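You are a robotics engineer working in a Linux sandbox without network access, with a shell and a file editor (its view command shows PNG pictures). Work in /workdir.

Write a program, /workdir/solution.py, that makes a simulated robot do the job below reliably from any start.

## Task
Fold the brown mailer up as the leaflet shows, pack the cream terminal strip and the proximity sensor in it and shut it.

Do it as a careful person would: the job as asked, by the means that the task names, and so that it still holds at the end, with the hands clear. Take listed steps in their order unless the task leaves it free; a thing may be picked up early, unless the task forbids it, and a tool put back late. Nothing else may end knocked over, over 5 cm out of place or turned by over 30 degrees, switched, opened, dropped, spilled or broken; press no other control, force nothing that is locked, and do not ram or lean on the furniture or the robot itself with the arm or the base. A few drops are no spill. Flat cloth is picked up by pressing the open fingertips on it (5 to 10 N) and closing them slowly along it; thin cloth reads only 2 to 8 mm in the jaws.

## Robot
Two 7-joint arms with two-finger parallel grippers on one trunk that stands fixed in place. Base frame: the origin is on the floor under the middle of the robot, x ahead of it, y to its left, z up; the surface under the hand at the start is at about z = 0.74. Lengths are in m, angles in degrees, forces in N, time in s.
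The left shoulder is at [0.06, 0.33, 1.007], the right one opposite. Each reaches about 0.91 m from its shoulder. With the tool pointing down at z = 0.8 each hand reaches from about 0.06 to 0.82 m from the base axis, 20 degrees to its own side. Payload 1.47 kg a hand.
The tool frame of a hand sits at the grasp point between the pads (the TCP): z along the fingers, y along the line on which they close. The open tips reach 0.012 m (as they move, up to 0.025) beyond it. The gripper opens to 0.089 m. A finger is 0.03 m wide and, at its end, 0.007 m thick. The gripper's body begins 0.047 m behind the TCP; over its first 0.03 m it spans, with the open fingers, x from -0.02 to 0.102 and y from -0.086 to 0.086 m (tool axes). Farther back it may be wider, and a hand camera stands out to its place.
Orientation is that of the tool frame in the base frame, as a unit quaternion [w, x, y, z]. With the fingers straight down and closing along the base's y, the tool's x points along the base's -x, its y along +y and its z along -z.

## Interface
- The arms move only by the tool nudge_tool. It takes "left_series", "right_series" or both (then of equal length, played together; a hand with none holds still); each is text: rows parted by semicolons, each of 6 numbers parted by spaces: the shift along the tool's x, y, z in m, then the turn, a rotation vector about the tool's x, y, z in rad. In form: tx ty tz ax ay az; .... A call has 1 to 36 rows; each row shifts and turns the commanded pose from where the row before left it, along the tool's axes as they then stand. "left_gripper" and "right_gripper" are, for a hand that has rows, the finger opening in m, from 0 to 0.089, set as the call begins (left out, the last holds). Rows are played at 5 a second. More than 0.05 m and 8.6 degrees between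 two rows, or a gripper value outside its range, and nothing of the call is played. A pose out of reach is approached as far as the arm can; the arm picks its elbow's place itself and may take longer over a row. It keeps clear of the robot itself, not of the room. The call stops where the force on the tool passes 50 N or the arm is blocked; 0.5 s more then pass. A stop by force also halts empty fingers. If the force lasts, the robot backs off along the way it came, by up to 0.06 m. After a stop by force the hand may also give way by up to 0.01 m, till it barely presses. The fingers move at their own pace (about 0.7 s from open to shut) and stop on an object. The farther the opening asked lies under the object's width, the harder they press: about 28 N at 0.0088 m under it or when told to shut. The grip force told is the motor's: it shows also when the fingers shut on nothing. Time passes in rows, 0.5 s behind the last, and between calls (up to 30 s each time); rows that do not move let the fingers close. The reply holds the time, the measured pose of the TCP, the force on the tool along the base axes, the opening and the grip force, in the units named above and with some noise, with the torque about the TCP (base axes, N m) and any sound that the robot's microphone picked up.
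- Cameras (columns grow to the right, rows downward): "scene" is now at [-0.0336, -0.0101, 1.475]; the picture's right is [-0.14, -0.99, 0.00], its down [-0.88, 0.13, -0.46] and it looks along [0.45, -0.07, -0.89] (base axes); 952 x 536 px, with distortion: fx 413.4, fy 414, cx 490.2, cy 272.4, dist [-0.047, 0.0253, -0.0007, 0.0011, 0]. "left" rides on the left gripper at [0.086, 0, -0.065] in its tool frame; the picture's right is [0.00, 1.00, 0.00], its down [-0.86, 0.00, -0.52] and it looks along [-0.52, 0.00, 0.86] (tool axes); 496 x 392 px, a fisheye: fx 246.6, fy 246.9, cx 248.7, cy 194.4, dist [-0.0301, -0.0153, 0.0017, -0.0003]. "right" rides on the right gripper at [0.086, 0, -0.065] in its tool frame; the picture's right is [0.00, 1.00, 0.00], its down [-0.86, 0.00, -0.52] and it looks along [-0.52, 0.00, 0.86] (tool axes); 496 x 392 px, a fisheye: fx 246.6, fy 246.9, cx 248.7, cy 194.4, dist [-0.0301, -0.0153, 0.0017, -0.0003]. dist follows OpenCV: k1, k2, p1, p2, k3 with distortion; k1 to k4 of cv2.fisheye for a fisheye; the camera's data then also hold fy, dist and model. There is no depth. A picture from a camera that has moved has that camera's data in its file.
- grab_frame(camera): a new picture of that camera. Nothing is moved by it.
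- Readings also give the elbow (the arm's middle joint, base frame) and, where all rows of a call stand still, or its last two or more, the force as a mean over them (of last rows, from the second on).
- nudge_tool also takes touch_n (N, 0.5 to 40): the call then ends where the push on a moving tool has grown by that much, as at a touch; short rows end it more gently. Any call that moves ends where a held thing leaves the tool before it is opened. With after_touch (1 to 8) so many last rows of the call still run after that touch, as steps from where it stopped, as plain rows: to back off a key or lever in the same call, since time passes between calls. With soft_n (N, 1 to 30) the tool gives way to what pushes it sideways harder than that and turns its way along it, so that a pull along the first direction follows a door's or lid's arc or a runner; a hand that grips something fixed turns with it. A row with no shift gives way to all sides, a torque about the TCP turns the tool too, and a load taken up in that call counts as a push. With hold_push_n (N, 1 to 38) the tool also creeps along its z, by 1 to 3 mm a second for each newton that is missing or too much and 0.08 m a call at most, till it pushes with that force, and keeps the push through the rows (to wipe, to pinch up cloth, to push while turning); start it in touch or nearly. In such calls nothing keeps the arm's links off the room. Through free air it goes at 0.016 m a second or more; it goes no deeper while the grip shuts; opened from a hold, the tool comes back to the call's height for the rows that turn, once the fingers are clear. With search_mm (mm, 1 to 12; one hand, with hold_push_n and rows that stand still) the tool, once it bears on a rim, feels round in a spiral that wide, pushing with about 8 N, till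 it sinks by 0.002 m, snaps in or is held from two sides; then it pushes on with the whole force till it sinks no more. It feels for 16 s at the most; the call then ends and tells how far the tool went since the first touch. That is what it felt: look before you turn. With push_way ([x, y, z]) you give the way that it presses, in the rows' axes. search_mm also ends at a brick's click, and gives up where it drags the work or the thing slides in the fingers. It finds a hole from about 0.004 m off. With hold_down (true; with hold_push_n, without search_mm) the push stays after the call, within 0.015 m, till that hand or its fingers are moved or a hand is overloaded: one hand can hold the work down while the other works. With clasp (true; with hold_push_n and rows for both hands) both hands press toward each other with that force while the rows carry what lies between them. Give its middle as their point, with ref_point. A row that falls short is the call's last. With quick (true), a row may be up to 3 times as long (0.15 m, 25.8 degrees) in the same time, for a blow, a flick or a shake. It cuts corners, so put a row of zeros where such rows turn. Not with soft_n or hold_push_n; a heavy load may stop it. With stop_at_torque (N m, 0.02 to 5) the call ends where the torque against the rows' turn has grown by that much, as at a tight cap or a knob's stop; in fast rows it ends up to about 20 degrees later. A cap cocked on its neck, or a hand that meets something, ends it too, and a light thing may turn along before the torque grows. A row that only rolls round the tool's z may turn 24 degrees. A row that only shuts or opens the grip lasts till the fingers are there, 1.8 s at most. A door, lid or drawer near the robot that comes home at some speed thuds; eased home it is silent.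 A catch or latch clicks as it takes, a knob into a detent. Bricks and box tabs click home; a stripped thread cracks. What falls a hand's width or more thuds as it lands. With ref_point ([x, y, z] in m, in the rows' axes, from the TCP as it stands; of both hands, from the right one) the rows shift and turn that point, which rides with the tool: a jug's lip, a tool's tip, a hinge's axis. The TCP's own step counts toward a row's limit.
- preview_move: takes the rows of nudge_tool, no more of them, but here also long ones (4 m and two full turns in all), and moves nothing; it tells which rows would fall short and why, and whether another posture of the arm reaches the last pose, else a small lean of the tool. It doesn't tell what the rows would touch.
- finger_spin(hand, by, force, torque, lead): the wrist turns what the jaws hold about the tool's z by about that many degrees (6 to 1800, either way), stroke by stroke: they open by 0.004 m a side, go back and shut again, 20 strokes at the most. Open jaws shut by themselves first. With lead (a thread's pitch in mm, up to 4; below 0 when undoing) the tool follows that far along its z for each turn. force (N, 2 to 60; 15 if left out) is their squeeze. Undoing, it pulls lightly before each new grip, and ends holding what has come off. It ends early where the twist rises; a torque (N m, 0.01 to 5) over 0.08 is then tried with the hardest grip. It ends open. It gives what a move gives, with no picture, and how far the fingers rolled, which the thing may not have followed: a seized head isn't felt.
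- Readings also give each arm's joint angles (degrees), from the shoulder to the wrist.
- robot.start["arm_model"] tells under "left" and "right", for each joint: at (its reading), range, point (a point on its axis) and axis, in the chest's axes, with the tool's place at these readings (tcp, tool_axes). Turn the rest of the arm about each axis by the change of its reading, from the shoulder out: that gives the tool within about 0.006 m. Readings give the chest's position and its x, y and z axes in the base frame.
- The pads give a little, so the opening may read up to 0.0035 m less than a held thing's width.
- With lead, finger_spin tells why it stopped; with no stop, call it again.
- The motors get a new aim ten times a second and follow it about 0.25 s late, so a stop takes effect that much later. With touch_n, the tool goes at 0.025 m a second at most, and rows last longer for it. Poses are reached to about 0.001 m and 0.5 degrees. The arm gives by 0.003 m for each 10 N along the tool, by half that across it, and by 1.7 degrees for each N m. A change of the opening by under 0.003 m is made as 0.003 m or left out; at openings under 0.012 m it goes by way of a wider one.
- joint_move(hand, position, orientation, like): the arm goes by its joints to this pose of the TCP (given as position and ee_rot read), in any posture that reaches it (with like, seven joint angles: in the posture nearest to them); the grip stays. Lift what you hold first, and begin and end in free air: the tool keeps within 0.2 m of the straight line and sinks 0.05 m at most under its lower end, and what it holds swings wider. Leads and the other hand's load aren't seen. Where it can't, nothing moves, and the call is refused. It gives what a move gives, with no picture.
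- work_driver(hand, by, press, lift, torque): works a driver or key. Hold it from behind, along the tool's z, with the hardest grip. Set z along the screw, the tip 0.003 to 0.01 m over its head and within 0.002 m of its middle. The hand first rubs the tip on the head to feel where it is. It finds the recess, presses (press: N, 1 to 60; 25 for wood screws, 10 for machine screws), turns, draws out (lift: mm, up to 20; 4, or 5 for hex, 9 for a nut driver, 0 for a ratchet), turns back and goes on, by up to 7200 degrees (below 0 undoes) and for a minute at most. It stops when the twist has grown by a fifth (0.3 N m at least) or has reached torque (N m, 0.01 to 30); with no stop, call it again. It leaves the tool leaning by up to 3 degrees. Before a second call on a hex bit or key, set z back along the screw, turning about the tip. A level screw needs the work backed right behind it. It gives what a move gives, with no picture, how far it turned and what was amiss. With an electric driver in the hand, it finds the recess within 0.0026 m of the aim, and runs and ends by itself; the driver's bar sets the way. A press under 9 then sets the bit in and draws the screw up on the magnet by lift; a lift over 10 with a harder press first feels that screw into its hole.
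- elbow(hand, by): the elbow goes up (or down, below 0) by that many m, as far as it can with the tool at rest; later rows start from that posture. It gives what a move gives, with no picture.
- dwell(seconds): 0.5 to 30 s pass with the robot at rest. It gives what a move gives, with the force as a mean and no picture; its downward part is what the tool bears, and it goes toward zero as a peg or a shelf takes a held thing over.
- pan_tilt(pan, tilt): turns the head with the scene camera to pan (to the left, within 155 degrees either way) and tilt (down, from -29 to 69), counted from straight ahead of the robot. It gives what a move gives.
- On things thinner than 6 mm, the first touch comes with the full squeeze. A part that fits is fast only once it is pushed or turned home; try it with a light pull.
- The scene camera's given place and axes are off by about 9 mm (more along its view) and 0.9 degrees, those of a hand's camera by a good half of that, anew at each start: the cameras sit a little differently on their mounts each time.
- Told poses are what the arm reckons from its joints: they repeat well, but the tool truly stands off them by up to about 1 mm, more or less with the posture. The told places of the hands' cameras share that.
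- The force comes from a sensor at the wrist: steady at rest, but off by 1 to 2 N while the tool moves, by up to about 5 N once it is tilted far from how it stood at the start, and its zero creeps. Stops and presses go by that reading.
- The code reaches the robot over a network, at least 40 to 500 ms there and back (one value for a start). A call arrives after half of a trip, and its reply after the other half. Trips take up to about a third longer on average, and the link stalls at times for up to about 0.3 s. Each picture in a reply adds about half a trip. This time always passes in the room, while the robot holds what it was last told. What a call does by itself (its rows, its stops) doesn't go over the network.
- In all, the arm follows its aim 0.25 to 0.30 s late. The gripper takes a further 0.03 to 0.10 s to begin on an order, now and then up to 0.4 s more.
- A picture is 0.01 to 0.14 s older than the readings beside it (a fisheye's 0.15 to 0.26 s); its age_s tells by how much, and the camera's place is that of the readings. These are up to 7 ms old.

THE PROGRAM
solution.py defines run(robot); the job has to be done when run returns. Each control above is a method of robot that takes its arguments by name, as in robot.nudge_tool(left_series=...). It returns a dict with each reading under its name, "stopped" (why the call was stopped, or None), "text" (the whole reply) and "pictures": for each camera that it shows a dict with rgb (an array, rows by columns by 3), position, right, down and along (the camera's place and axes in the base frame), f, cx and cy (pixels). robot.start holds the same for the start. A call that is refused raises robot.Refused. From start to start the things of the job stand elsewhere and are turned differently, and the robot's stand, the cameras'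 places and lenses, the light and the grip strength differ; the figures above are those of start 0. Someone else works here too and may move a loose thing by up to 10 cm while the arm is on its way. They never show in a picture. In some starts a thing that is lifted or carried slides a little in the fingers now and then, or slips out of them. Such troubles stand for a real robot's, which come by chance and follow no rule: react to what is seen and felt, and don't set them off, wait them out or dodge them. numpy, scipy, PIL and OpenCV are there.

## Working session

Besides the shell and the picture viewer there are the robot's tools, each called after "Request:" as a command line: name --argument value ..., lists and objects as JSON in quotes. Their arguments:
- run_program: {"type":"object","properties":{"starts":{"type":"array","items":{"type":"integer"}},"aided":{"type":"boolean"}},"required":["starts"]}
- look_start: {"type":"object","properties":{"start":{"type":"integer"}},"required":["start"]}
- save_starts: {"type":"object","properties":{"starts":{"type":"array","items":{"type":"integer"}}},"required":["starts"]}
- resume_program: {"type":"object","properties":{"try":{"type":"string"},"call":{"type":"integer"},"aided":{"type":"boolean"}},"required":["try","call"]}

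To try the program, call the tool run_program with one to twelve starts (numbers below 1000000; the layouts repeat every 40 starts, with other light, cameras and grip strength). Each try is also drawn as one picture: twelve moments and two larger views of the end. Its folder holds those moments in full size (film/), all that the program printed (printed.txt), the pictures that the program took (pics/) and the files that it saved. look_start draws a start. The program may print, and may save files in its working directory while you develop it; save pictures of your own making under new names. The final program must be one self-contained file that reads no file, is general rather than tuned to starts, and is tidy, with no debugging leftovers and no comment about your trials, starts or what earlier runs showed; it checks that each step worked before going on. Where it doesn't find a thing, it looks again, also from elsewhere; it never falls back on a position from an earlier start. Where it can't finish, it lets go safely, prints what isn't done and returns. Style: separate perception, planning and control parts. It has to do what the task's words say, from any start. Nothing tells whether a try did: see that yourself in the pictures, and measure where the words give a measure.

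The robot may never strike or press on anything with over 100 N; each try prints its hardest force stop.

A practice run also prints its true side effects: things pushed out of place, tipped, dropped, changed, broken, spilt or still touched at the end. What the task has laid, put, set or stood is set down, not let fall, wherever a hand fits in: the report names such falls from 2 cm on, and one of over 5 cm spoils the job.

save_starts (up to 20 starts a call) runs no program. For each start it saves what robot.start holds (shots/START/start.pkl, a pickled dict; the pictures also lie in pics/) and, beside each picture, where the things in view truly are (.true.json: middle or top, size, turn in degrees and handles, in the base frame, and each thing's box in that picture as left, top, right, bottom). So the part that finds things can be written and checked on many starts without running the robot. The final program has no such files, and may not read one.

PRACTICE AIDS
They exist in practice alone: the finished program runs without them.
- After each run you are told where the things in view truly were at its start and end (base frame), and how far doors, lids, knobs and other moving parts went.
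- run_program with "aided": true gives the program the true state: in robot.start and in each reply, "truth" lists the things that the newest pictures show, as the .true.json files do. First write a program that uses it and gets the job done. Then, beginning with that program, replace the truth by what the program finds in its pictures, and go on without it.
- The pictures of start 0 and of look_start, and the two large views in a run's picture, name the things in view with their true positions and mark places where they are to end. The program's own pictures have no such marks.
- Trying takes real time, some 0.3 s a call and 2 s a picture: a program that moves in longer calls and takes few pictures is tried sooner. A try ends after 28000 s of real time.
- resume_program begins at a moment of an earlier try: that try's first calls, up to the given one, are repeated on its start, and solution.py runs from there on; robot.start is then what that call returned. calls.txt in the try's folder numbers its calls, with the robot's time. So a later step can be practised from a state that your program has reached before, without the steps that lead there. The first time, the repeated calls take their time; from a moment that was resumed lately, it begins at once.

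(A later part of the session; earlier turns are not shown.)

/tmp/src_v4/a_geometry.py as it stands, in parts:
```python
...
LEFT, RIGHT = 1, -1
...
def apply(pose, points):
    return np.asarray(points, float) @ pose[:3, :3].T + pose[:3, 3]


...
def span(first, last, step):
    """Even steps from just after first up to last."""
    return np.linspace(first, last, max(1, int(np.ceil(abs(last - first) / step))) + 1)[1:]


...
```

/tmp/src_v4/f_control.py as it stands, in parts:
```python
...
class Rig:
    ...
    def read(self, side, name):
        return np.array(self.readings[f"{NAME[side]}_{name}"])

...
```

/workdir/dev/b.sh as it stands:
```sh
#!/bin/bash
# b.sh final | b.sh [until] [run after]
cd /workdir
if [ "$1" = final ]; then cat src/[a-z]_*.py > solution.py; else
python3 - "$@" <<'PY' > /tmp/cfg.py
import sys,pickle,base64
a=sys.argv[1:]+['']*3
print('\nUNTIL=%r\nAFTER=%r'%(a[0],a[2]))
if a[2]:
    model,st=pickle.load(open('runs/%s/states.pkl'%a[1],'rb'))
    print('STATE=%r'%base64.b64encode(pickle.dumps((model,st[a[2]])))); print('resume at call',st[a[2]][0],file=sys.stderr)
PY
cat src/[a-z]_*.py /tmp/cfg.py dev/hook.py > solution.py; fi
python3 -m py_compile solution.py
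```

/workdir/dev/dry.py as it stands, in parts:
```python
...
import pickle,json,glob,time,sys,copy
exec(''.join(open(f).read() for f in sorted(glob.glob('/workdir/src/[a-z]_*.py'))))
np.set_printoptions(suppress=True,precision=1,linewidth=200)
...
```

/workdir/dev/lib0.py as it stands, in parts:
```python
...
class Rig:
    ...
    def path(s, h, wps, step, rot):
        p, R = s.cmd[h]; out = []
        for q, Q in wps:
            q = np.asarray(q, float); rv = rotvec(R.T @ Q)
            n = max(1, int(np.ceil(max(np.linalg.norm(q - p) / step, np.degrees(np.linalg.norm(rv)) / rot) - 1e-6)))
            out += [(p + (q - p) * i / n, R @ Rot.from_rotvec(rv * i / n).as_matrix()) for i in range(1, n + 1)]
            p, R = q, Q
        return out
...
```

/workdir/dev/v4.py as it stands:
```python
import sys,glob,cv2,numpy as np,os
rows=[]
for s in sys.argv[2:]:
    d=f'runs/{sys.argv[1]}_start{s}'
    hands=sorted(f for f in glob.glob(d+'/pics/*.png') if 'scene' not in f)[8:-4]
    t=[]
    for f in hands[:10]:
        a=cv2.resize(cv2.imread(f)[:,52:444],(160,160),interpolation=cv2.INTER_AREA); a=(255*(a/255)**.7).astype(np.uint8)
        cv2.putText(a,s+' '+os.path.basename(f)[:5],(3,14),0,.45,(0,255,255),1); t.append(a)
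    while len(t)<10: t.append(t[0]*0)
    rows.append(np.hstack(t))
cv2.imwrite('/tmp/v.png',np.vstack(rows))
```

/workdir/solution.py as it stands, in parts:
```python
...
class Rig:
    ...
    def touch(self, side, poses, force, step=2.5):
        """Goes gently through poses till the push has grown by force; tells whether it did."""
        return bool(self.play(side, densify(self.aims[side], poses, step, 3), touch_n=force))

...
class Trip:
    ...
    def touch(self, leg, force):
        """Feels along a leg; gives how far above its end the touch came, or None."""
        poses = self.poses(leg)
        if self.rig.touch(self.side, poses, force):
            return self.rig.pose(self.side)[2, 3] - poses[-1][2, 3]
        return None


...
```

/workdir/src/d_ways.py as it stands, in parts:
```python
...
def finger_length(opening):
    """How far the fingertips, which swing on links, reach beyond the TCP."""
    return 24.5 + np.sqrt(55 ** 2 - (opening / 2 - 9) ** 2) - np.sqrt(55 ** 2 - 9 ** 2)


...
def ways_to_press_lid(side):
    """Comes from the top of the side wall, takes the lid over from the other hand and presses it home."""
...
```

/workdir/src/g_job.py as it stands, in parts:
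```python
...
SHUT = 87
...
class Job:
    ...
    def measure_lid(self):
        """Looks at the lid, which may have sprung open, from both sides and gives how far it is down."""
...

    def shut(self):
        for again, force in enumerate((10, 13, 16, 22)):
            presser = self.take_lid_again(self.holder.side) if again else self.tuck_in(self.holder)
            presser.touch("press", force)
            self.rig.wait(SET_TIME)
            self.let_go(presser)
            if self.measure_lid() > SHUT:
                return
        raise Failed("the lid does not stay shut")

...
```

```bash
cd /workdir; ls runs/084_start303 runs/080_start303; grep -H "press/shut\|shut/press" runs/*/*.txt 2>/dev/null | cut -c1-210 | tail -40
```

```text
runs/080_start303:
calls.txt
film
film.png
joints.pkl
log.txt
pics
pics.pkl
printed.txt
solution.py
states.pkl

runs/084_start303:
calls.txt
film
film.png
joints.pkl
log.txt
pics
pics.pkl
printed.txt
solution.py
states.pkl
runs/045_start30/log.txt:325   785s shut/press                 l nudg p[-37.2  50.6  68.8] o0.0 f[-0.1  0.2  3. ] T(459 -78 z0 y-2.0 t0) lid=88 tuck=91 strip(462 -56 z11 y178 t0) sensor(466 -105 z15 y-2 t0) 
runs/047_start25/log.txt:361   805s shut/press                 r nudg p[-37.  -51.7  76.8] o0.0 f[ 0.2 -0.2  3.1] T(457 -65 z0 y-18.0 t0) lid=83 tuck=96 sensor(432 -80 z21 y-38 t17) STOP stopped in row 13 (righ
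runs/048_start41/log.txt:355   940s shut/press                 l nudg p[-37.8  51.4  64.3] o0.0 f[ 0.1 -0.1  3.4] T(415 -58 z0 y-1.0 t0) lid=91 tuck=88 STOP stopped in row 19 (left hand): the force on the tool 
runs/048_start6/log.txt:380   981s shut/press                 l nudg p[-38.7  50.8  64.2] o0.0 f[0.1 0.6 3.1] T(429 13 z0 y6.0 t0) F=89 lid=91 tuck=88 sensor(430 -12 z15 y7 t0) STOP stopped in row 20 (left hand
runs/048_start8/log.txt:361   875s shut/press                 l nudg p[-38.  51.  64.] o0.0 f[ 0.3 -0.1  3.7] T(428 -71 z0 y-4.0 t0) lid=91 tuck=88 sensor(426 -94 z15 y-5 t0) STOP stopped in row 20 (left hand):
runs/049_start44/log.txt:378   976s shut/press                 r nudg p[-37.6 -50.3  62.8] o0.0 f[ 0.6 -0.8  3.4] T(497 1 z0 y3.0 t0) F=89 lid=92 tuck=88 STOP stopped in row 21 (right hand): the force on the to
runs/049_start45/log.txt:350   884s shut/press                 l nudg p[-38.5  52.1  63.9] o0.0 f[-0.4  0.4  1.2] T(442 -58 z0 y-3.0 t0) lid=91 tuck=88 STOP stopped in row 19 (left hand): the force on the tool 
runs/049_start47/log.txt:344   858s shut/press                 l nudg p[-38.1  50.9  64.4] o0.0 f[0.1 0.7 3.2] T(442 -105 z0 y-8.0 t0) lid=91 tuck=88 STOP stopped in row 20 (left hand): the force on the tool ch
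runs/049_start50/log.txt:347   860s shut/press                 r nudg p[-37.6 -50.9  63.8] o0.0 f[-1.6 -0.6  3.9] T(458 13 z0 y1.0 t0) lid=92 tuck=88 STOP stopped in row 20 (right hand): the force on the tool c
runs/049_start51/log.txt:346   851s shut/press                 r nudg p[-37.8 -51.2  63.8] o0.0 f[-0.1  0.   3.6] T(405 33 z0 y0.0 t0) lid=91 tuck=88 STOP stopped in row 20 (right hand): the force on the tool c
runs/049_start52/log.txt:345   884s shut/press                 l nudg p[-37.7  50.5  64.2] o0.0 f[-0.1  0.9  1.8] T(464 -30 z0 y-4.0 t0) lid=92 tuck=88 STOP stopped in row 20 (left hand): the force on the tool 
runs/049_start54/log.txt:345   965s shut/press                 r nudg p[-39.  -50.9  62.8] o0.0 f[-0.5 -0.3  3.5] T(457 31 z0 y3.0 t0) lid=92 tuck=88 STOP stopped in row 21 (right hand): the force on the tool c
runs/054_start49/log.txt:358   952s shut/press                 l nudg p[-38.9  51.6  64.7] o0.0 f[-0.3  0.7  2.7] T(418 -146 z0 y-7.0 t0) lid=91 tuck=88 STOP stopped in row 19 (left hand): the force on the tool
runs/055_start55/log.txt:363   924s shut/press                 r nudg p[-39.2 -50.7  64. ] o0.0 f[-0.8 -0.6  4.2] T(421 29 z0 y3.0 t0) lid=91 tuck=88 STOP stopped in row 20 (right hand): the force on the tool c
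runs/055_start58/log.txt:365  1003s shut/press                 l nudg p[-38.6  50.7  64.5] o0.0 f[-0.5  0.3  2.3] T(462 2 z0 y2.0 t0) lid=91 tuck=88 STOP stopped in row 19 (left hand): the force on the tool cha
runs/055_start59/log.txt:345   941s shut/press                 r nudg p[-38.6 -50.   64.5] o0.0 f[-0.3  0.   4.3] T(440 -27 z0 y0.0 t0) lid=91 tuck=88 STOP stopped in row 20 (right hand): the force on the tool 
runs/055_start61/log.txt:377  1051s shut/press                 l nudg p[-38.5  50.2  64.3] o0.0 f[-0.2 -0.   3.6] T(430 -88 z0 y-10.0 t0) F=89 lid=91 tuck=88 STOP stopped in row 19 (left hand): the force on the
runs/055_start62/log.txt:345   912s shut/press                 l nudg p[-38.9  50.   64.3] o0.0 f[-0.2  0.   4. ] T(452 62 z0 y9.0 t0) F=89 lid=92 tuck=88 STOP stopped in row 20 (left hand): the force on the to
runs/055_start63/log.txt:348   954s shut/press                 r nudg p[-40.2 -49.6  64.3] o0.0 f[ 0.7 -1.2  2.3] T(438 107 z0 y11.0 t0) lid=91 tuck=88 sensor(439 77 z15 y10 t0) STOP stopped in row 19 (right ha
runs/055_start64/log.txt:344   962s shut/press                 l nudg p[-38.8  50.6  64.1] o0.0 f[0.1 0.6 3.1] T(445 -13 z0 y0.0 t0) lid=91 tuck=88 STOP stopped in row 20 (left hand): the force on the tool chan
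runs/055_start66/log.txt:350  1021s shut/press                 r nudg p[-40.4 -50.1  64.4] o0.0 f[-0.2  0.6  3.8] T(456 78 z0 y11.0 t0) lid=92 tuck=88 STOP stopped in row 19 (right hand): the force on the tool 
runs/055_start67/log.txt:388  1090s shut/press                 r nudg p[-38.1 -50.2  64.7] o0.0 f[-0.4 -0.3  3.5] T(425 -13 z0 y1.0 t0) lid=92 tuck=88 STOP stopped in row 20 (right hand): the force on the tool 
runs/055_start68/log.txt:360   913s shut/press                 l nudg p[-39.1  50.5  64.6] o0.0 f[-1.3 -0.9  3.7] T(409 13 z0 y6.0 t0) lid=92 tuck=88 STOP stopped in row 20 (left hand): the force on the tool ch
runs/055_start69/log.txt:348   870s shut/press                 l nudg p[-39.1  50.4  64.7] o0.0 f[-1.   0.9  3.5] T(493 2 z0 y1.0 t0) F=89 lid=92 tuck=88 STOP stopped in row 19 (left hand): the force on the too
runs/056_start72/log.txt:411  1135s shut/press                 r nudg p[-36.8 -49.8  79.5] o0.0 f[ 0.2 -3.   3.5] T(439 34 z0 y-6.0 t0) lid=82 tuck=97 STOP stopped in row 10 (right hand): the force on the tool 
runs/056_start72/log.txt:439  1202s shut/press                 r nudg p[-35.8 -50.3  79.9] o0.0 f[ 0.8 -2.1  2.8] T(439 35 z0 y-6.0 t0) STOP stopped in row 16 (right hand): the force on the tool change
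runs/056_start73/log.txt:511  1258s shut/press                 r nudg p[-38.8 -49.2  65.1] o0.0 f[0.4 0.3 4.3] T(458 -67 z0 y-3.0 t0) lid=92 tuck=88 STOP stopped in row 20 (right hand): the force on the tool ch
runs/056_start74/log.txt:415  1085s shut/press                 l nudg p[-39.   50.6  64.8] o0.0 f[ 0.3 -0.2  3. ] T(431 -30 z0 y6.0 t0) lid=91 tuck=88 STOP stopped in row 19 (left hand): the force on the tool c
runs/056_start75/log.txt:445  1234s shut/press                 l nudg p[-39.7  50.9  64.4] o0.0 f[1.4 0.  1.9] T(440 -26 z0 y6.0 t0) F=89 lid=92 tuck=88 STOP stopped in row 19 (left hand): the force on the tool
runs/056_start76/log.txt:409  1033s shut/press                 l nudg p[-38.6  50.3  64.6] o0.0 f[ 0.4 -1.1  2.1] T(442 -84 z0 y0.0 t0) lid=91 tuck=88 STOP stopped in row 19 (left hand): the force on the tool c
runs/056_start77/log.txt:418  1014s shut/press                 r nudg p[-39.3 -50.2  64.6] o0.0 f[-0.7  1.5  1.8] T(448 177 z0 y10.0 t0) lid=91 tuck=88 STOP stopped in row 19 (right hand): the force on the tool
runs/056_start78/log.txt:437  1052s shut/press                 r nudg p[-38.3 -51.2  64.6] o0.0 f[ 0.9 -0.6  2.8] T(469 19 z0 y-11.0 t0) lid=92 tuck=88 STOP stopped in row 19 (right hand): the force on the tool
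runs/056_start79/log.txt:445  1080s shut/press                 r nudg p[-39.4 -49.5  64. ] o0.0 f[-0.6  0.4  3.1] T(457 -48 z0 y5.0 t0) lid=91 tuck=88 STOP stopped in row 20 (right hand): the force on the tool 
runs/080_start303/log.txt:348   868s shut/press                 r nudg p[-38.8 -50.3  64.8] o0.0 f[0.3 0.  3.6] T(441 107 z0 y11.0 t0) lid=91 tuck=88 STOP stopped in row 19 (right hand): the force on the tool c
runs/084_start303/log.txt:348   870s shut/press                 r nudg p[-39.4 -49.8  67.1] o0.0 f[-0.6 -0.4  1.9] T(460 148 z0 y6.0 t0) STOP stopped in row 18 (right hand): the force on the tool change
runs/084_start303/log.txt:392   962s shut/press                 r nudg p[-39.1 -51.   64.7] o0.0 f[ 0.7 -0.2  3.5] T(453 150 z0 y9.0 t0) lid=92 tuck=88 STOP stopped in row 20 (right hand): the force on the tool
runs/085_start303/log.txt:348   870s shut/press                 r nudg p[-37.4 -51.1  72.5] o0.0 f[0.2 0.1 3.3] T(445 106 z0 y9.0 t0) F=91 lid=86 tuck=52 STOP stopped in row 15 (right hand): the force on the to
runs/085_start303/log.txt:392   960s shut/press                 r nudg p[-39.1 -50.6  67. ] o0.0 f[0.7 0.3 3.5] T(449 107 z0 y8.0 t0) lid=92 tuck=88 STOP stopped in row 19 (right hand): the force on the tool ch
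```

```bash
cd /workdir; python3 - <<'E'
exec(''.join(open(f).read() for f in sorted(__import__('glob').glob('/workdir/src/[a-z]_*.py'))))
w=ways_to_press_lid(LEFT)[0]['press']
for a,p in zip(span(74,96,2),w): print(round(a,1), apply(p,(0,0,finger_length(0))).round(1), round(p[2,3]-w[-1][2,3],1))
E
grep -n "SHUT\b" src/*.py
```

```text
76.0 [-34.5  50.   90.9] 32.2
78.0 [-35.3  50.   87.7] 29.2
80.0 [-36.1  50.   84.5] 26.1
82.0 [-36.8  50.   81.2] 23.0
84.0 [-37.3  50.   78. ] 19.8
86.0 [-37.7  50.   74.7] 16.6
88.0 [-38.   50.   71.4] 13.3
90.0 [-38.2  50.   68.1] 10.0
92.0 [-38.3  50.   64.8] 6.7
94.0 [-38.2  50.   61.5] 3.4
96.0 [-38.1  50.   58.2] 0.0
src/g_job.py:10:SHUT = 87
src/g_job.py:627:            if self.measure_lid() > SHUT:
```

```bash
cd /workdir; python3 - <<'E'
def sub(f,a,b):
    s=open(f).read(); assert s.count(a)==1,(f,a,s.count(a)); open(f,'w').write(s.replace(a,b))
g='src/g_job.py'
sub(g,'SHUT = 87\n','SHUT_ANGLE, SHUT_HEIGHT = 82, 12\n')
sub(g,'''    def shut(self):
        for again''','''    def shut(self):
        """The fingers feel whether the lid goes right down; the pictures show whether it stays there."""
        for again''')
sub(g,'''            presser.touch("press", force)
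''','''            height = presser.touch("press", force)
''')
sub(g,'''            if self.measure_lid() > SHUT:''','''            if self.measure_lid() > SHUT_ANGLE and (height is None or height < SHUT_HEIGHT):''')
E
dev/b.sh final; cp solution.py dev/final_v7.py; diff dev/final_v6.py solution.py
python3 - <<'E'
import glob,cv2,numpy as np,os
d='/workdir/runs/088_start373'
hands=sorted(f for f in glob.glob(d+'/pics/*.png') if 'scene' not in f)[8:]
print([os.path.basename(h) for h in hands])
E
python3 dev/v4.py 088 360 373 379
```

```text
1276c1276
< SHUT = 87
---
> SHUT_ANGLE, SHUT_HEIGHT = 82, 12
1887a1888
>         """The fingers feel whether the lid goes right down; the pictures show whether it stays there."""
1890c1891
<             presser.touch("press", force)
---
>             height = presser.touch("press", force)
1893c1894
<             if self.measure_lid() > SHUT:
---
>             if self.measure_lid() > SHUT_ANGLE and (height is None or height < SHUT_HEIGHT):
['097_left.png', '124_left.png', '278_left.png', '285_left.png', '299_left.png', '307_right.png', '321_right.png', '329_right.png', '336_right.png', '350_right.png', '428_left.png', '430_right.png', '433_left.png', '435_right.png', '456_left.png', '458_right.png', '461_left.png', '463_right.png', '483_left.png', '485_right.png', '488_left.png', '490_right.png', '510_left.png', '512_right.png', '515_left.png', '517_right.png']
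```

View /tmp/v.png

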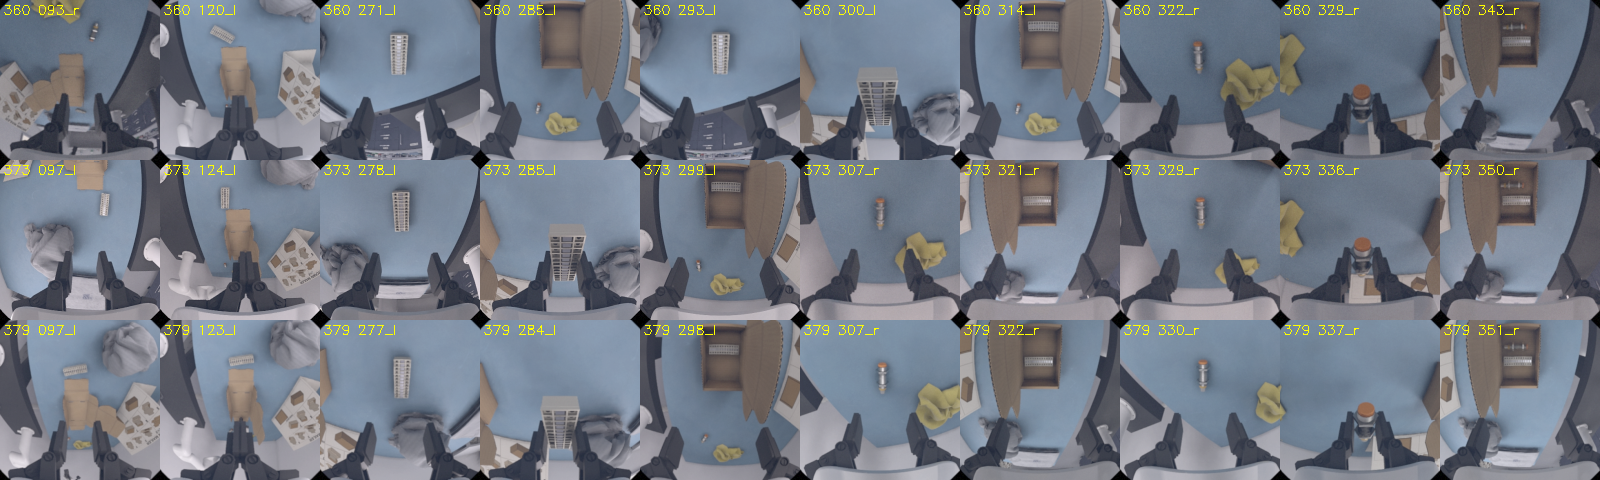

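Request:
run_program --starts '[373,380,381,382,384,386,387,388,390,391,393,394]'

```text
start 373: the program ran to its end; ended at 960 s after 398 calls; force stops 0; side effects: none; picture: runs/089_start373/film.png
truly, at the start (base frame, m): brown mailer middle [0.374, -0.197, 0.741], turned -77.0 degrees; cream terminal strip middle [0.36, 0.171, 0.748], turned -88.0 degrees; brown mailer inside top [0.378, -0.196, 0.743], turned -77.0 degrees; proximity sensor middle [0.36, -0.431, 0.752], turned -90.0 degrees; brown mailer left back ear middle [0.432, -0.065, 0.741], turned to 0.0 degrees (shut 90.0, open 0.0); brown mailer left lid wing middle [0.521, -0.055, 0.741], turned to 0.0 degrees (shut 90.0, open 0.0); brown mailer left wall top middle [0.338, -0.041, 0.741], turned to 0.0 degrees (shut 90.0, open 0.0); brown mailer left outer wall middle [0.346, -0.075, 0.741], turned to -0.0 degrees (shut 90.0, open 0.0); brown mailer left inner wall middle [0.33, -0.008, 0.741], turned to 0.0 degrees (shut 90.0, open 0.0); brown mailer back wall middle [0.46, -0.177, 0.741], turned to -0.0 degrees (shut 90.0, open 0.0); brown mailer lid middle [0.544, -0.158, 0.741], turned to -0.0 degrees (shut 90.0, open 0.0); brown mailer right inner wall middle [0.417, -0.386, 0.741], turned to 0.0 degrees (shut 90.0, open 0.0); yellow cloth middle [0.516, -0.58, 0.757], its own corners [[0.617, -0.554, 0.748], [0.596, -0.635, 0.741], [0.464, -0.615, 0.741], [0.467, -0.479, 0.741]], 29% lying open; brown mailer right wall top middle [0.41, -0.353, 0.741], turned to 0.0 degrees (shut 90.0, open 0.0); brown mailer tuck flap middle [0.624, -0.139, 0.741], turned to -0.0 degrees (shut 90.0, open 0.0); brown mailer left front ear middle [0.264, -0.104, 0.741], turned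 to -0.0 degrees (shut 90.0, open 0.0)
truly, at the end (base frame, m): brown mailer middle [0.445, -0.103, 0.741], turned -82.0 degrees; grey t-shirt middle [0.557, 0.367, 0.784], its own corners (two of the hem, then the upper outer ends) [[0.566, 0.273, 0.744], [0.538, 0.377, 0.742], [0.686, 0.286, 0.752], [0.498, 0.298, 0.741]], the middle of its top edge [0.59, 0.477, 0.744], 12% lying open; yellow cloth middle [0.516, -0.58, 0.757], its own corners [[0.617, -0.554, 0.748], [0.596, -0.635, 0.741], [0.464, -0.615, 0.741], [0.467, -0.479, 0.741]], 29% lying open; brown mailer right wall top middle [0.458, -0.193, 0.805], turned to 85.0 degrees (shut 90.0, open 0.0); brown mailer left wall top middle [0.432, -0.014, 0.805], turned to 84.2 degrees (shut 90.0, open 0.0); brown mailer right outer wall middle [0.458, -0.196, 0.773], turned to 89.6 degrees (shut 90.0, open 0.0); brown mailer right inner wall middle [0.457, -0.189, 0.774], turned to 94.3 degrees (shut 90.0, open 0.0); brown mailer left outer wall middle [0.432, -0.011, 0.773], turned to 89.6 degrees (shut 90.0, open 0.0); brown mailer left inner wall middle [0.433, -0.018, 0.774], turned to 95.1 degrees (shut 90.0, open 0.0); brown mailer lid middle [0.445, -0.103, 0.802], turned to 91.4 degrees (shut 90.0, open 0.0); brown mailer front wall middle [0.389, -0.111, 0.773], turned to 89.4 degrees (shut 90.0, open 0.0)
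truly, parts that move: brown mailer left back ear turns from 90 (shut) to 0 (open) degrees: 0 at the start, -4.3 to 128.8 on the way, 89.5 at the end; brown mailer left lid wing turns from 90 (shut) to 0 (open) degrees: 0 at the start, -6.6 to 172 on the way, 103.2 at the end; brown mailer left wall top turns from 90 (shut) to 0 (open) degrees: 0 at the start, 0 to 98.7 on the way, 84.2 at the end; brown mailer left outer wall turns from 90 (shut) to 0 (open) degrees: -0 at the start, -0 to 90.4 on the way, 89.6 at the end; brown mailer left inner wall turns from 90 (shut) to 0 (open) degrees: 0 at the start, 0 to 110.1 on the way, 95.1 at the end; brown mailer back wall turns from 90 (shut) to 0 (open) degrees: -0 at the start, -0 to 137.6 on the way, 91 at the end; brown mailer lid turns from 90 (shut) to 0 (open) degrees: -0 at the start, -1.6 to 91.5 on the way, 91.4 at the end; brown mailer right inner wall turns from 90 (shut) to 0 (open) degrees: 0 at the start, 0 to 109.4 on the way, 94.3 at the end
The mailer is folded, packed and shut.

start 380: the program ran to its end; ended at 1076 s after 398 calls; force stops 0; side effects: none; picture: runs/089_start380/film.png
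truly, at the start (base frame, m): brown mailer middle [0.375, -0.201, 0.741], turned -126.0 degrees; cream terminal strip middle [0.363, 0.234, 0.748], turned 133.0 degrees; brown mailer inside top [0.379, -0.204, 0.743], turned -126.0 degrees; proximity sensor middle [0.337, -0.454, 0.752], turned -102.0 degrees; brown mailer left inner wall middle [0.488, -0.043, 0.741], turned to 0.0 degrees (shut 90.0, open 0.0); brown mailer left wall top middle [0.468, -0.071, 0.741], turned to 0.0 degrees (shut 90.0, open 0.0); brown mailer left outer wall middle [0.448, -0.1, 0.741], turned to -0.0 degrees (shut 90.0, open 0.0); brown mailer left front ear middle [0.372, -0.057, 0.741], turned to -0.0 degrees (shut 90.0, open 0.0); yellow cloth middle [0.516, -0.58, 0.757], its own corners [[0.617, -0.554, 0.748], [0.596, -0.635, 0.741], [0.464, -0.615, 0.741], [0.467, -0.479, 0.741]], 29% lying open; brown mailer left back ear middle [0.513, -0.158, 0.741], turned to 0.0 degrees (shut 90.0, open 0.0); brown mailer right lid wing middle [0.456, -0.389, 0.741], turned to 0.0 degrees (shut 90.0, open 0.0); brown mailer right back ear middle [0.379, -0.345, 0.741], turned to 0.0 degrees (shut 90.0, open 0.0); brown mailer front wall middle [0.304, -0.15, 0.741], turned to 0.0 degrees (shut 90.0, open 0.0); brown mailer left lid wing middle [0.579, -0.218, 0.741], turned to 0.0 degrees (shut 90.0, open 0.0); brown mailer back wall middle [0.447, -0.253, 0.741], turned to -0.0 degrees (shut 90.0, open 0.0); brown mailer right inner wall middle [0.262, -0.359, 0.741], turned to 0.0 degrees (shut 90.0, open 0.0)
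truly, at the end (base frame, m): grey t-shirt middle [0.557, 0.367, 0.784], its own corners (two of the hem, then the upper outer ends) [[0.566, 0.273, 0.744], [0.538, 0.377, 0.742], [0.686, 0.286, 0.752], [0.498, 0.298, 0.741]], the middle of its top edge [0.59, 0.477, 0.744], 12% lying open; brown mailer left wall top middle [0.437, 0.048, 0.805], turned to 90.0 degrees (shut 90.0, open 0.0); brown mailer right wall top middle [0.452, -0.131, 0.805], turned to 81.6 degrees (shut 90.0, open 0.0); yellow cloth middle [0.516, -0.58, 0.757], its own corners [[0.617, -0.554, 0.748], [0.596, -0.635, 0.741], [0.464, -0.615, 0.741], [0.467, -0.479, 0.741]], 29% lying open; brown mailer left outer wall middle [0.437, 0.052, 0.773], turned to 89.6 degrees (shut 90.0, open 0.0); brown mailer left inner wall middle [0.438, 0.044, 0.774], turned to 89.4 degrees (shut 90.0, open 0.0); brown mailer right outer wall middle [0.453, -0.135, 0.773], turned to 89.6 degrees (shut 90.0, open 0.0); brown mailer right inner wall middle [0.452, -0.128, 0.775], turned to 97.7 degrees (shut 90.0, open 0.0); brown mailer lid middle [0.445, -0.042, 0.802], turned to 91.4 degrees (shut 90.0, open 0.0); folded grey t-shirt middle [0.404, 0.631, 0.769], turned -89.0 degrees
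truly, parts that move: brown mailer left inner wall turns from 90 (shut) to 0 (open) degrees: 0 at the start, 0 to 110.2 on the way, 89.4 at the end; brown mailer left wall top turns from 90 (shut) to 0 (open) degrees: 0 at the start, 0 to 98.8 on the way, 90 at the end; brown mailer left outer wall turns from 90 (shut) to 0 (open) degrees: -0 at the start, -0 to 90.4 on the way, 89.6 at the end; brown mailer left front ear turns from 90 (shut) to 0 (open) degrees: -0 at the start, -11.7 to 145.4 on the way, 89.5 at the end; brown mailer left back ear turns from 90 (shut) to 0 (open) degrees: 0 at the start, -3.4 to 137.7 on the way, 89.5 at the end; brown mailer right lid wing turns from 90 (shut) to 0 (open) degrees: 0 at the start, -4.7 to 172 on the way, 103.2 at the end; brown mailer right back ear turns from 90 (shut) to 0 (open) degrees: 0 at the start, -3.4 to 134.7 on the way, 89.5 at the end; brown mailer front wall turns from 90 (shut) to 0 (open) degrees: 0 at the start, 0 to 142 on the way, 89.4 at the end
The mailer is folded, packed and shut.

start 381: the program ran to its end; ended at 1053 s after 378 calls; force stops 0; side effects: none; picture: runs/089_start381/film.png
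truly, at the start (base frame, m): brown mailer middle [0.427, -0.158, 0.741], turned -108.0 degrees; cream terminal strip middle [0.435, 0.178, 0.748], turned 179.0 degrees; brown mailer inside top [0.431, -0.16, 0.743], turned -108.0 degrees; proximity sensor middle [0.425, -0.449, 0.752], turned -83.0 degrees; brown mailer left inner wall middle [0.486, 0.026, 0.741], turned to 0.0 degrees (shut 90.0, open 0.0); brown mailer left wall top middle [0.476, -0.006, 0.741], turned to 0.0 degrees (shut 90.0, open 0.0); brown mailer left outer wall middle [0.465, -0.039, 0.741], turned to -0.0 degrees (shut 90.0, open 0.0); brown mailer left front ear middle [0.38, -0.022, 0.741], turned to -0.0 degrees (shut 90.0, open 0.0); brown mailer right back ear middle [0.474, -0.294, 0.741], turned to 0.0 degrees (shut 90.0, open 0.0); brown mailer right lid wing middle [0.561, -0.312, 0.741], turned to 0.0 degrees (shut 90.0, open 0.0); brown mailer right inner wall middle [0.367, -0.343, 0.741], turned to 0.0 degrees (shut 90.0, open 0.0); brown mailer left back ear middle [0.545, -0.076, 0.741], turned to 0.0 degrees (shut 90.0, open 0.0); brown mailer right wall top middle [0.378, -0.31, 0.741], turned to 0.0 degrees (shut 90.0, open 0.0); yellow cloth middle [0.566, -0.58, 0.757], its own corners [[0.667, -0.554, 0.748], [0.646, -0.635, 0.741], [0.514, -0.615, 0.741], [0.517, -0.479, 0.741]], 29% lying open; brown mailer right outer wall middle [0.388, -0.277, 0.741], turned to -0.0 degrees (shut 90.0, open 0.0); brown mailer front wall middle [0.343, -0.131, 0.741], turned to 0.0 degrees (shut 90.0, open 0.0)
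truly, at the end (base frame, m): brown mailer middle [0.457, -0.09, 0.741], turned -88.0 degrees; grey t-shirt middle [0.607, 0.367, 0.784], its own corners (two of the hem, then the upper outer ends) [[0.616, 0.273, 0.744], [0.588, 0.377, 0.742], [0.736, 0.286, 0.752], [0.548, 0.298, 0.741]], the middle of its top edge [0.64, 0.477, 0.744], 12% lying open; brown mailer right wall top middle [0.459, -0.18, 0.805], turned to 86.9 degrees (shut 90.0, open 0.0); brown mailer left wall top middle [0.455, 0.0, 0.805], turned to 85.0 degrees (shut 90.0, open 0.0); yellow cloth middle [0.566, -0.58, 0.757], its own corners [[0.667, -0.554, 0.748], [0.646, -0.635, 0.741], [0.514, -0.615, 0.741], [0.517, -0.479, 0.741]], 29% lying open; brown mailer right outer wall middle [0.459, -0.183, 0.773], turned to 89.6 degrees (shut 90.0, open 0.0); brown mailer left outer wall middle [0.454, 0.004, 0.773], turned to 89.6 degrees (shut 90.0, open 0.0); brown mailer right inner wall middle [0.459, -0.176, 0.774], turned to 92.4 degrees (shut 90.0, open 0.0); brown mailer left lid wing middle [0.456, -0.013, 0.78], turned to 103.2 degrees (shut 90.0, open 0.0); brown mailer lid middle [0.457, -0.09, 0.802], turned to 91.5 degrees (shut 90.0, open 0.0); brown mailer front wall middle [0.4, -0.091, 0.773], turned to 89.4 degrees (shut 90.0, open 0.0)
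truly, parts that move: brown mailer left inner wall turns from 90 (shut) to 0 (open) degrees: 0 at the start, 0 to 107.9 on the way, 94.3 at the end; brown mailer left wall top turns from 90 (shut) to 0 (open) degrees: 0 at the start, 0 to 99.2 on the way, 85 at the end; brown mailer left outer wall turns from 90 (shut) to 0 (open) degrees: -0 at the start, -0 to 90.4 on the way, 89.6 at the end; brown mailer left front ear turns from 90 (shut) to 0 (open) degrees: -0 at the start, -12 to 145.3 on the way, 89.5 at the end; brown mailer right back ear turns from 90 (shut) to 0 (open) degrees: 0 at the start, -2.5 to 139.1 on the way, 89.5 at the end; brown mailer right lid wing turns from 90 (shut) to 0 (open) degrees: 0 at the start, -6.3 to 172 on the way, 103.2 at the end; brown mailer right inner wall turns from 90 (shut) to 0 (open) degrees: 0 at the start, 0 to 109.7 on the way, 92.4 at the end; brown mailer left back ear turns from 90 (shut) to 0 (open) degrees: 0 at the start, -2.5 to 134.6 on the way, 89.5 at the end
The mailer is folded, packed and shut.

start 382: the program ran to its end; ended at 1061 s after 371 calls; force stops 0; side effects: none; picture: runs/089_start382/film.png
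truly, at the start (base frame, m): brown mailer middle [0.408, -0.049, 0.741], turned -96.0 degrees; cream terminal strip middle [0.427, 0.342, 0.748], turned 37.0 degrees; brown mailer inside top [0.412, -0.049, 0.743], turned -96.0 degrees; proximity sensor middle [0.408, -0.367, 0.752], turned -126.0 degrees; brown mailer left wall top middle [0.425, 0.11, 0.741], turned to 0.0 degrees (shut 90.0, open 0.0); brown mailer left inner wall middle [0.428, 0.144, 0.741], turned to 0.0 degrees (shut 90.0, open 0.0); brown mailer left outer wall middle [0.421, 0.076, 0.741], turned to -0.0 degrees (shut 90.0, open 0.0); brown mailer left back ear middle [0.506, 0.057, 0.741], turned to 0.0 degrees (shut 90.0, open 0.0); brown mailer right inner wall middle [0.388, -0.242, 0.741], turned to 0.0 degrees (shut 90.0, open 0.0); brown mailer left front ear middle [0.334, 0.075, 0.741], turned to -0.0 degrees (shut 90.0, open 0.0); brown mailer right wall top middle [0.392, -0.208, 0.741], turned to 0.0 degrees (shut 90.0, open 0.0); brown mailer right outer wall middle [0.396, -0.173, 0.741], turned to -0.0 degrees (shut 90.0, open 0.0); brown mailer left lid wing middle [0.593, 0.038, 0.741], turned to 0.0 degrees (shut 90.0, open 0.0); brown mailer right back ear middle [0.483, -0.172, 0.741], turned to 0.0 degrees (shut 90.0, open 0.0); brown mailer right front ear middle [0.31, -0.154, 0.741], turned to -0.0 degrees (shut 90.0, open 0.0); brown mailer back wall middle [0.496, -0.058, 0.741], turned to -0.0 degrees (shut 90.0, open 0.0)
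truly, at the end (base frame, m): grey t-shirt middle [0.607, 0.467, 0.784], its own corners (two of the hem, then the upper outer ends) [[0.616, 0.373, 0.744], [0.588, 0.478, 0.742], [0.736, 0.387, 0.752], [0.547, 0.398, 0.741]], the middle of its top edge [0.639, 0.578, 0.744], 12% lying open; brown mailer left wall top middle [0.423, 0.144, 0.805], turned to 85.1 degrees (shut 90.0, open 0.0); brown mailer right wall top middle [0.46, -0.032, 0.805], turned to 85.0 degrees (shut 90.0, open 0.0); brown mailer left outer wall middle [0.422, 0.148, 0.773], turned to 89.6 degrees (shut 90.0, open 0.0); brown mailer right outer wall middle [0.461, -0.035, 0.773], turned to 89.6 degrees (shut 90.0, open 0.0); brown mailer left inner wall middle [0.424, 0.141, 0.774], turned to 94.3 degrees (shut 90.0, open 0.0); yellow cloth middle [0.566, -0.479, 0.757], its own corners [[0.667, -0.454, 0.748], [0.646, -0.534, 0.741], [0.514, -0.515, 0.741], [0.517, -0.379, 0.741]], 29% lying open; brown mailer left lid wing middle [0.427, 0.131, 0.78], turned to 103.2 degrees (shut 90.0, open 0.0); brown mailer right inner wall middle [0.459, -0.028, 0.774], turned to 94.3 degrees (shut 90.0, open 0.0); brown mailer lid middle [0.442, 0.056, 0.802], turned to 91.5 degrees (shut 90.0, open 0.0); folded grey t-shirt middle [0.453, 0.731, 0.769], turned -89.0 degrees; brown mailer front wall middle [0.386, 0.044, 0.773], turned to 89.4 degrees (shut 90.0, open 0.0)
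truly, parts that move: brown mailer left wall top turns from 90 (shut) to 0 (open) degrees: 0 at the start, 0 to 98.8 on the way, 85.1 at the end; brown mailer left inner wall turns from 90 (shut) to 0 (open) degrees: 0 at the start, 0 to 107.5 on the way, 94.3 at the end; brown mailer left outer wall turns from 90 (shut) to 0 (open) degrees: -0 at the start, -0 to 90.4 on the way, 89.6 at the end; brown mailer left back ear turns from 90 (shut) to 0 (open) degrees: 0 at the start, -6.2 to 136.4 on the way, 89.5 at the end; brown mailer right inner wall turns from 90 (shut) to 0 (open) degrees: 0 at the start, 0 to 109.5 on the way, 94.3 at the end; brown mailer left front ear turns from 90 (shut) to 0 (open) degrees: -0 at the start, -13.4 to 148.7 on the way, 89.5 at the end; brown mailer right wall top turns from 90 (shut) to 0 (open) degrees: 0 at the start, 0 to 99 on the way, 85 at the end; brown mailer right outer wall turns from 90 (shut) to 0 (open) degrees: -0 at the start, -0 to 90.4 on the way, 89.6 at the end
The mailer is folded, packed and shut.

start 384: the program ran to its end; ended at 981 s after 376 calls; force stops 0; side effects: none; picture: runs/089_start384/film.png
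truly, at the start (base frame, m): brown mailer middle [0.457, -0.058, 0.741], turned -94.0 degrees; cream terminal strip middle [0.472, 0.262, 0.748], turned 145.0 degrees; brown mailer inside top [0.461, -0.058, 0.743], turned -94.0 degrees; proximity sensor middle [0.471, -0.385, 0.752], turned -98.0 degrees; brown mailer right lid wing middle [0.624, -0.176, 0.741], turned to 0.0 degrees (shut 90.0, open 0.0); brown mailer left inner wall middle [0.471, 0.136, 0.741], turned to 0.0 degrees (shut 90.0, open 0.0); brown mailer right back ear middle [0.535, -0.179, 0.741], turned to 0.0 degrees (shut 90.0, open 0.0); brown mailer left wall top middle [0.469, 0.101, 0.741], turned to 0.0 degrees (shut 90.0, open 0.0); brown mailer left outer wall middle [0.466, 0.067, 0.741], turned to -0.0 degrees (shut 90.0, open 0.0); brown mailer left front ear middle [0.379, 0.063, 0.741], turned to -0.0 degrees (shut 90.0, open 0.0); brown mailer right inner wall middle [0.443, -0.252, 0.741], turned to 0.0 degrees (shut 90.0, open 0.0); brown mailer right wall top middle [0.445, -0.217, 0.741], turned to 0.0 degrees (shut 90.0, open 0.0); brown mailer right outer wall middle [0.448, -0.183, 0.741], turned to -0.0 degrees (shut 90.0, open 0.0); brown mailer left back ear middle [0.552, 0.05, 0.741], turned to 0.0 degrees (shut 90.0, open 0.0); brown mailer lid middle [0.631, -0.071, 0.741], turned to -0.0 degrees (shut 90.0, open 0.0); brown mailer back wall middle [0.545, -0.065, 0.741], turned to -0.0 degrees (shut 90.0, open 0.0)
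truly, at the end (base frame, m): brown mailer left wall top middle [0.431, 0.077, 0.805], turned to 85.3 degrees (shut 90.0, open 0.0); brown mailer right wall top middle [0.455, -0.102, 0.805], turned to 87.6 degrees (shut 90.0, open 0.0); grey t-shirt middle [0.657, 0.417, 0.784], its own corners (two of the hem, then the upper outer ends) [[0.666, 0.323, 0.744], [0.638, 0.428, 0.742], [0.786, 0.337, 0.752], [0.597, 0.348, 0.741]], the middle of its top edge [0.689, 0.528, 0.744], 12% lying open; brown mailer left outer wall middle [0.43, 0.08, 0.773], turned to 89.6 degrees (shut 90.0, open 0.0); brown mailer right outer wall middle [0.455, -0.105, 0.773], turned to 89.6 degrees (shut 90.0, open 0.0); brown mailer left inner wall middle [0.431, 0.073, 0.774], turned to 94.0 degrees (shut 90.0, open 0.0); brown mailer right inner wall middle [0.454, -0.098, 0.774], turned to 91.8 degrees (shut 90.0, open 0.0); yellow cloth middle [0.616, -0.529, 0.757], its own corners [[0.717, -0.504, 0.748], [0.697, -0.584, 0.741], [0.564, -0.565, 0.741], [0.567, -0.429, 0.741]], 29% lying open; brown mailer lid middle [0.443, -0.012, 0.802], turned to 91.5 degrees (shut 90.0, open 0.0); brown mailer front wall middle [0.386, -0.02, 0.773], turned to 89.4 degrees (shut 90.0, open 0.0)
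truly, parts that move: brown mailer right lid wing turns from 90 (shut) to 0 (open) degrees: 0 at the start, -5.7 to 172 on the way, 103.2 at the end; brown mailer left inner wall turns from 90 (shut) to 0 (open) degrees: 0 at the start, 0 to 107.2 on the way, 94 at the end; brown mailer right back ear turns from 90 (shut) to 0 (open) degrees: 0 at the start, -3.3 to 139.7 on the way, 89.5 at the end; brown mailer left wall top turns from 90 (shut) to 0 (open) degrees: 0 at the start, 0 to 98.9 on the way, 85.3 at the end; brown mailer left outer wall turns from 90 (shut) to 0 (open) degrees: -0 at the start, -0 to 90.4 on the way, 89.6 at the end; brown mailer left front ear turns from 90 (shut) to 0 (open) degrees: -0 at the start, -12.5 to 150 on the way, 89.5 at the end; brown mailer right inner wall turns from 90 (shut) to 0 (open) degrees: 0 at the start, 0 to 107.6 on the way, 91.8 at the end; brown mailer right wall top turns from 90 (shut) to 0 (open) degrees: 0 at the start, 0 to 99.6 on the way, 87.6 at the end
The mailer is folded, packed and shut.

start 386: the program ran to its end; ended at 997 s after 398 calls; force stops 0; side effects: none; picture: runs/089_start386/film.png
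truly, at the start (base frame, m): brown mailer middle [0.374, -0.082, 0.741], turned -66.0 degrees; cream terminal strip middle [0.436, 0.347, 0.748], turned -175.0 degrees; brown mailer inside top [0.377, -0.08, 0.743], turned -66.0 degrees; proximity sensor middle [0.431, -0.365, 0.752], turned -71.0 degrees; brown mailer left lid wing middle [0.491, 0.085, 0.741], turned to 0.0 degrees (shut 90.0, open 0.0); brown mailer right inner wall middle [0.452, -0.259, 0.741], turned to 0.0 degrees (shut 90.0, open 0.0); brown mailer tuck flap middle [0.609, 0.022, 0.741], turned to -0.0 degrees (shut 90.0, open 0.0); brown mailer left back ear middle [0.407, 0.058, 0.741], turned to 0.0 degrees (shut 90.0, open 0.0); yellow cloth middle [0.566, -0.48, 0.757], its own corners [[0.667, -0.454, 0.748], [0.646, -0.535, 0.741], [0.514, -0.515, 0.741], [0.517, -0.379, 0.741]], 29% lying open; brown mailer right wall top middle [0.438, -0.228, 0.741], turned to 0.0 degrees (shut 90.0, open 0.0); brown mailer lid middle [0.533, -0.011, 0.741], turned to -0.0 degrees (shut 90.0, open 0.0); brown mailer right outer wall middle [0.424, -0.196, 0.741], turned to -0.0 degrees (shut 90.0, open 0.0); grey t-shirt middle [0.607, 0.467, 0.784], its own corners (two of the hem, then the upper outer ends) [[0.616, 0.373, 0.744], [0.588, 0.477, 0.742], [0.736, 0.386, 0.752], [0.548, 0.398, 0.741]], the middle of its top edge [0.64, 0.577, 0.744], 12% lying open; mailer leaflet middle [0.824, 0.084, 0.873], turned -83.0 degrees; brown mailer right front ear middle [0.341, -0.222, 0.741], turned to -0.0 degrees (shut 90.0, open 0.0); brown mailer right back ear middle [0.499, -0.152, 0.741], turned to 0.0 degrees (shut 90.0, open 0.0)
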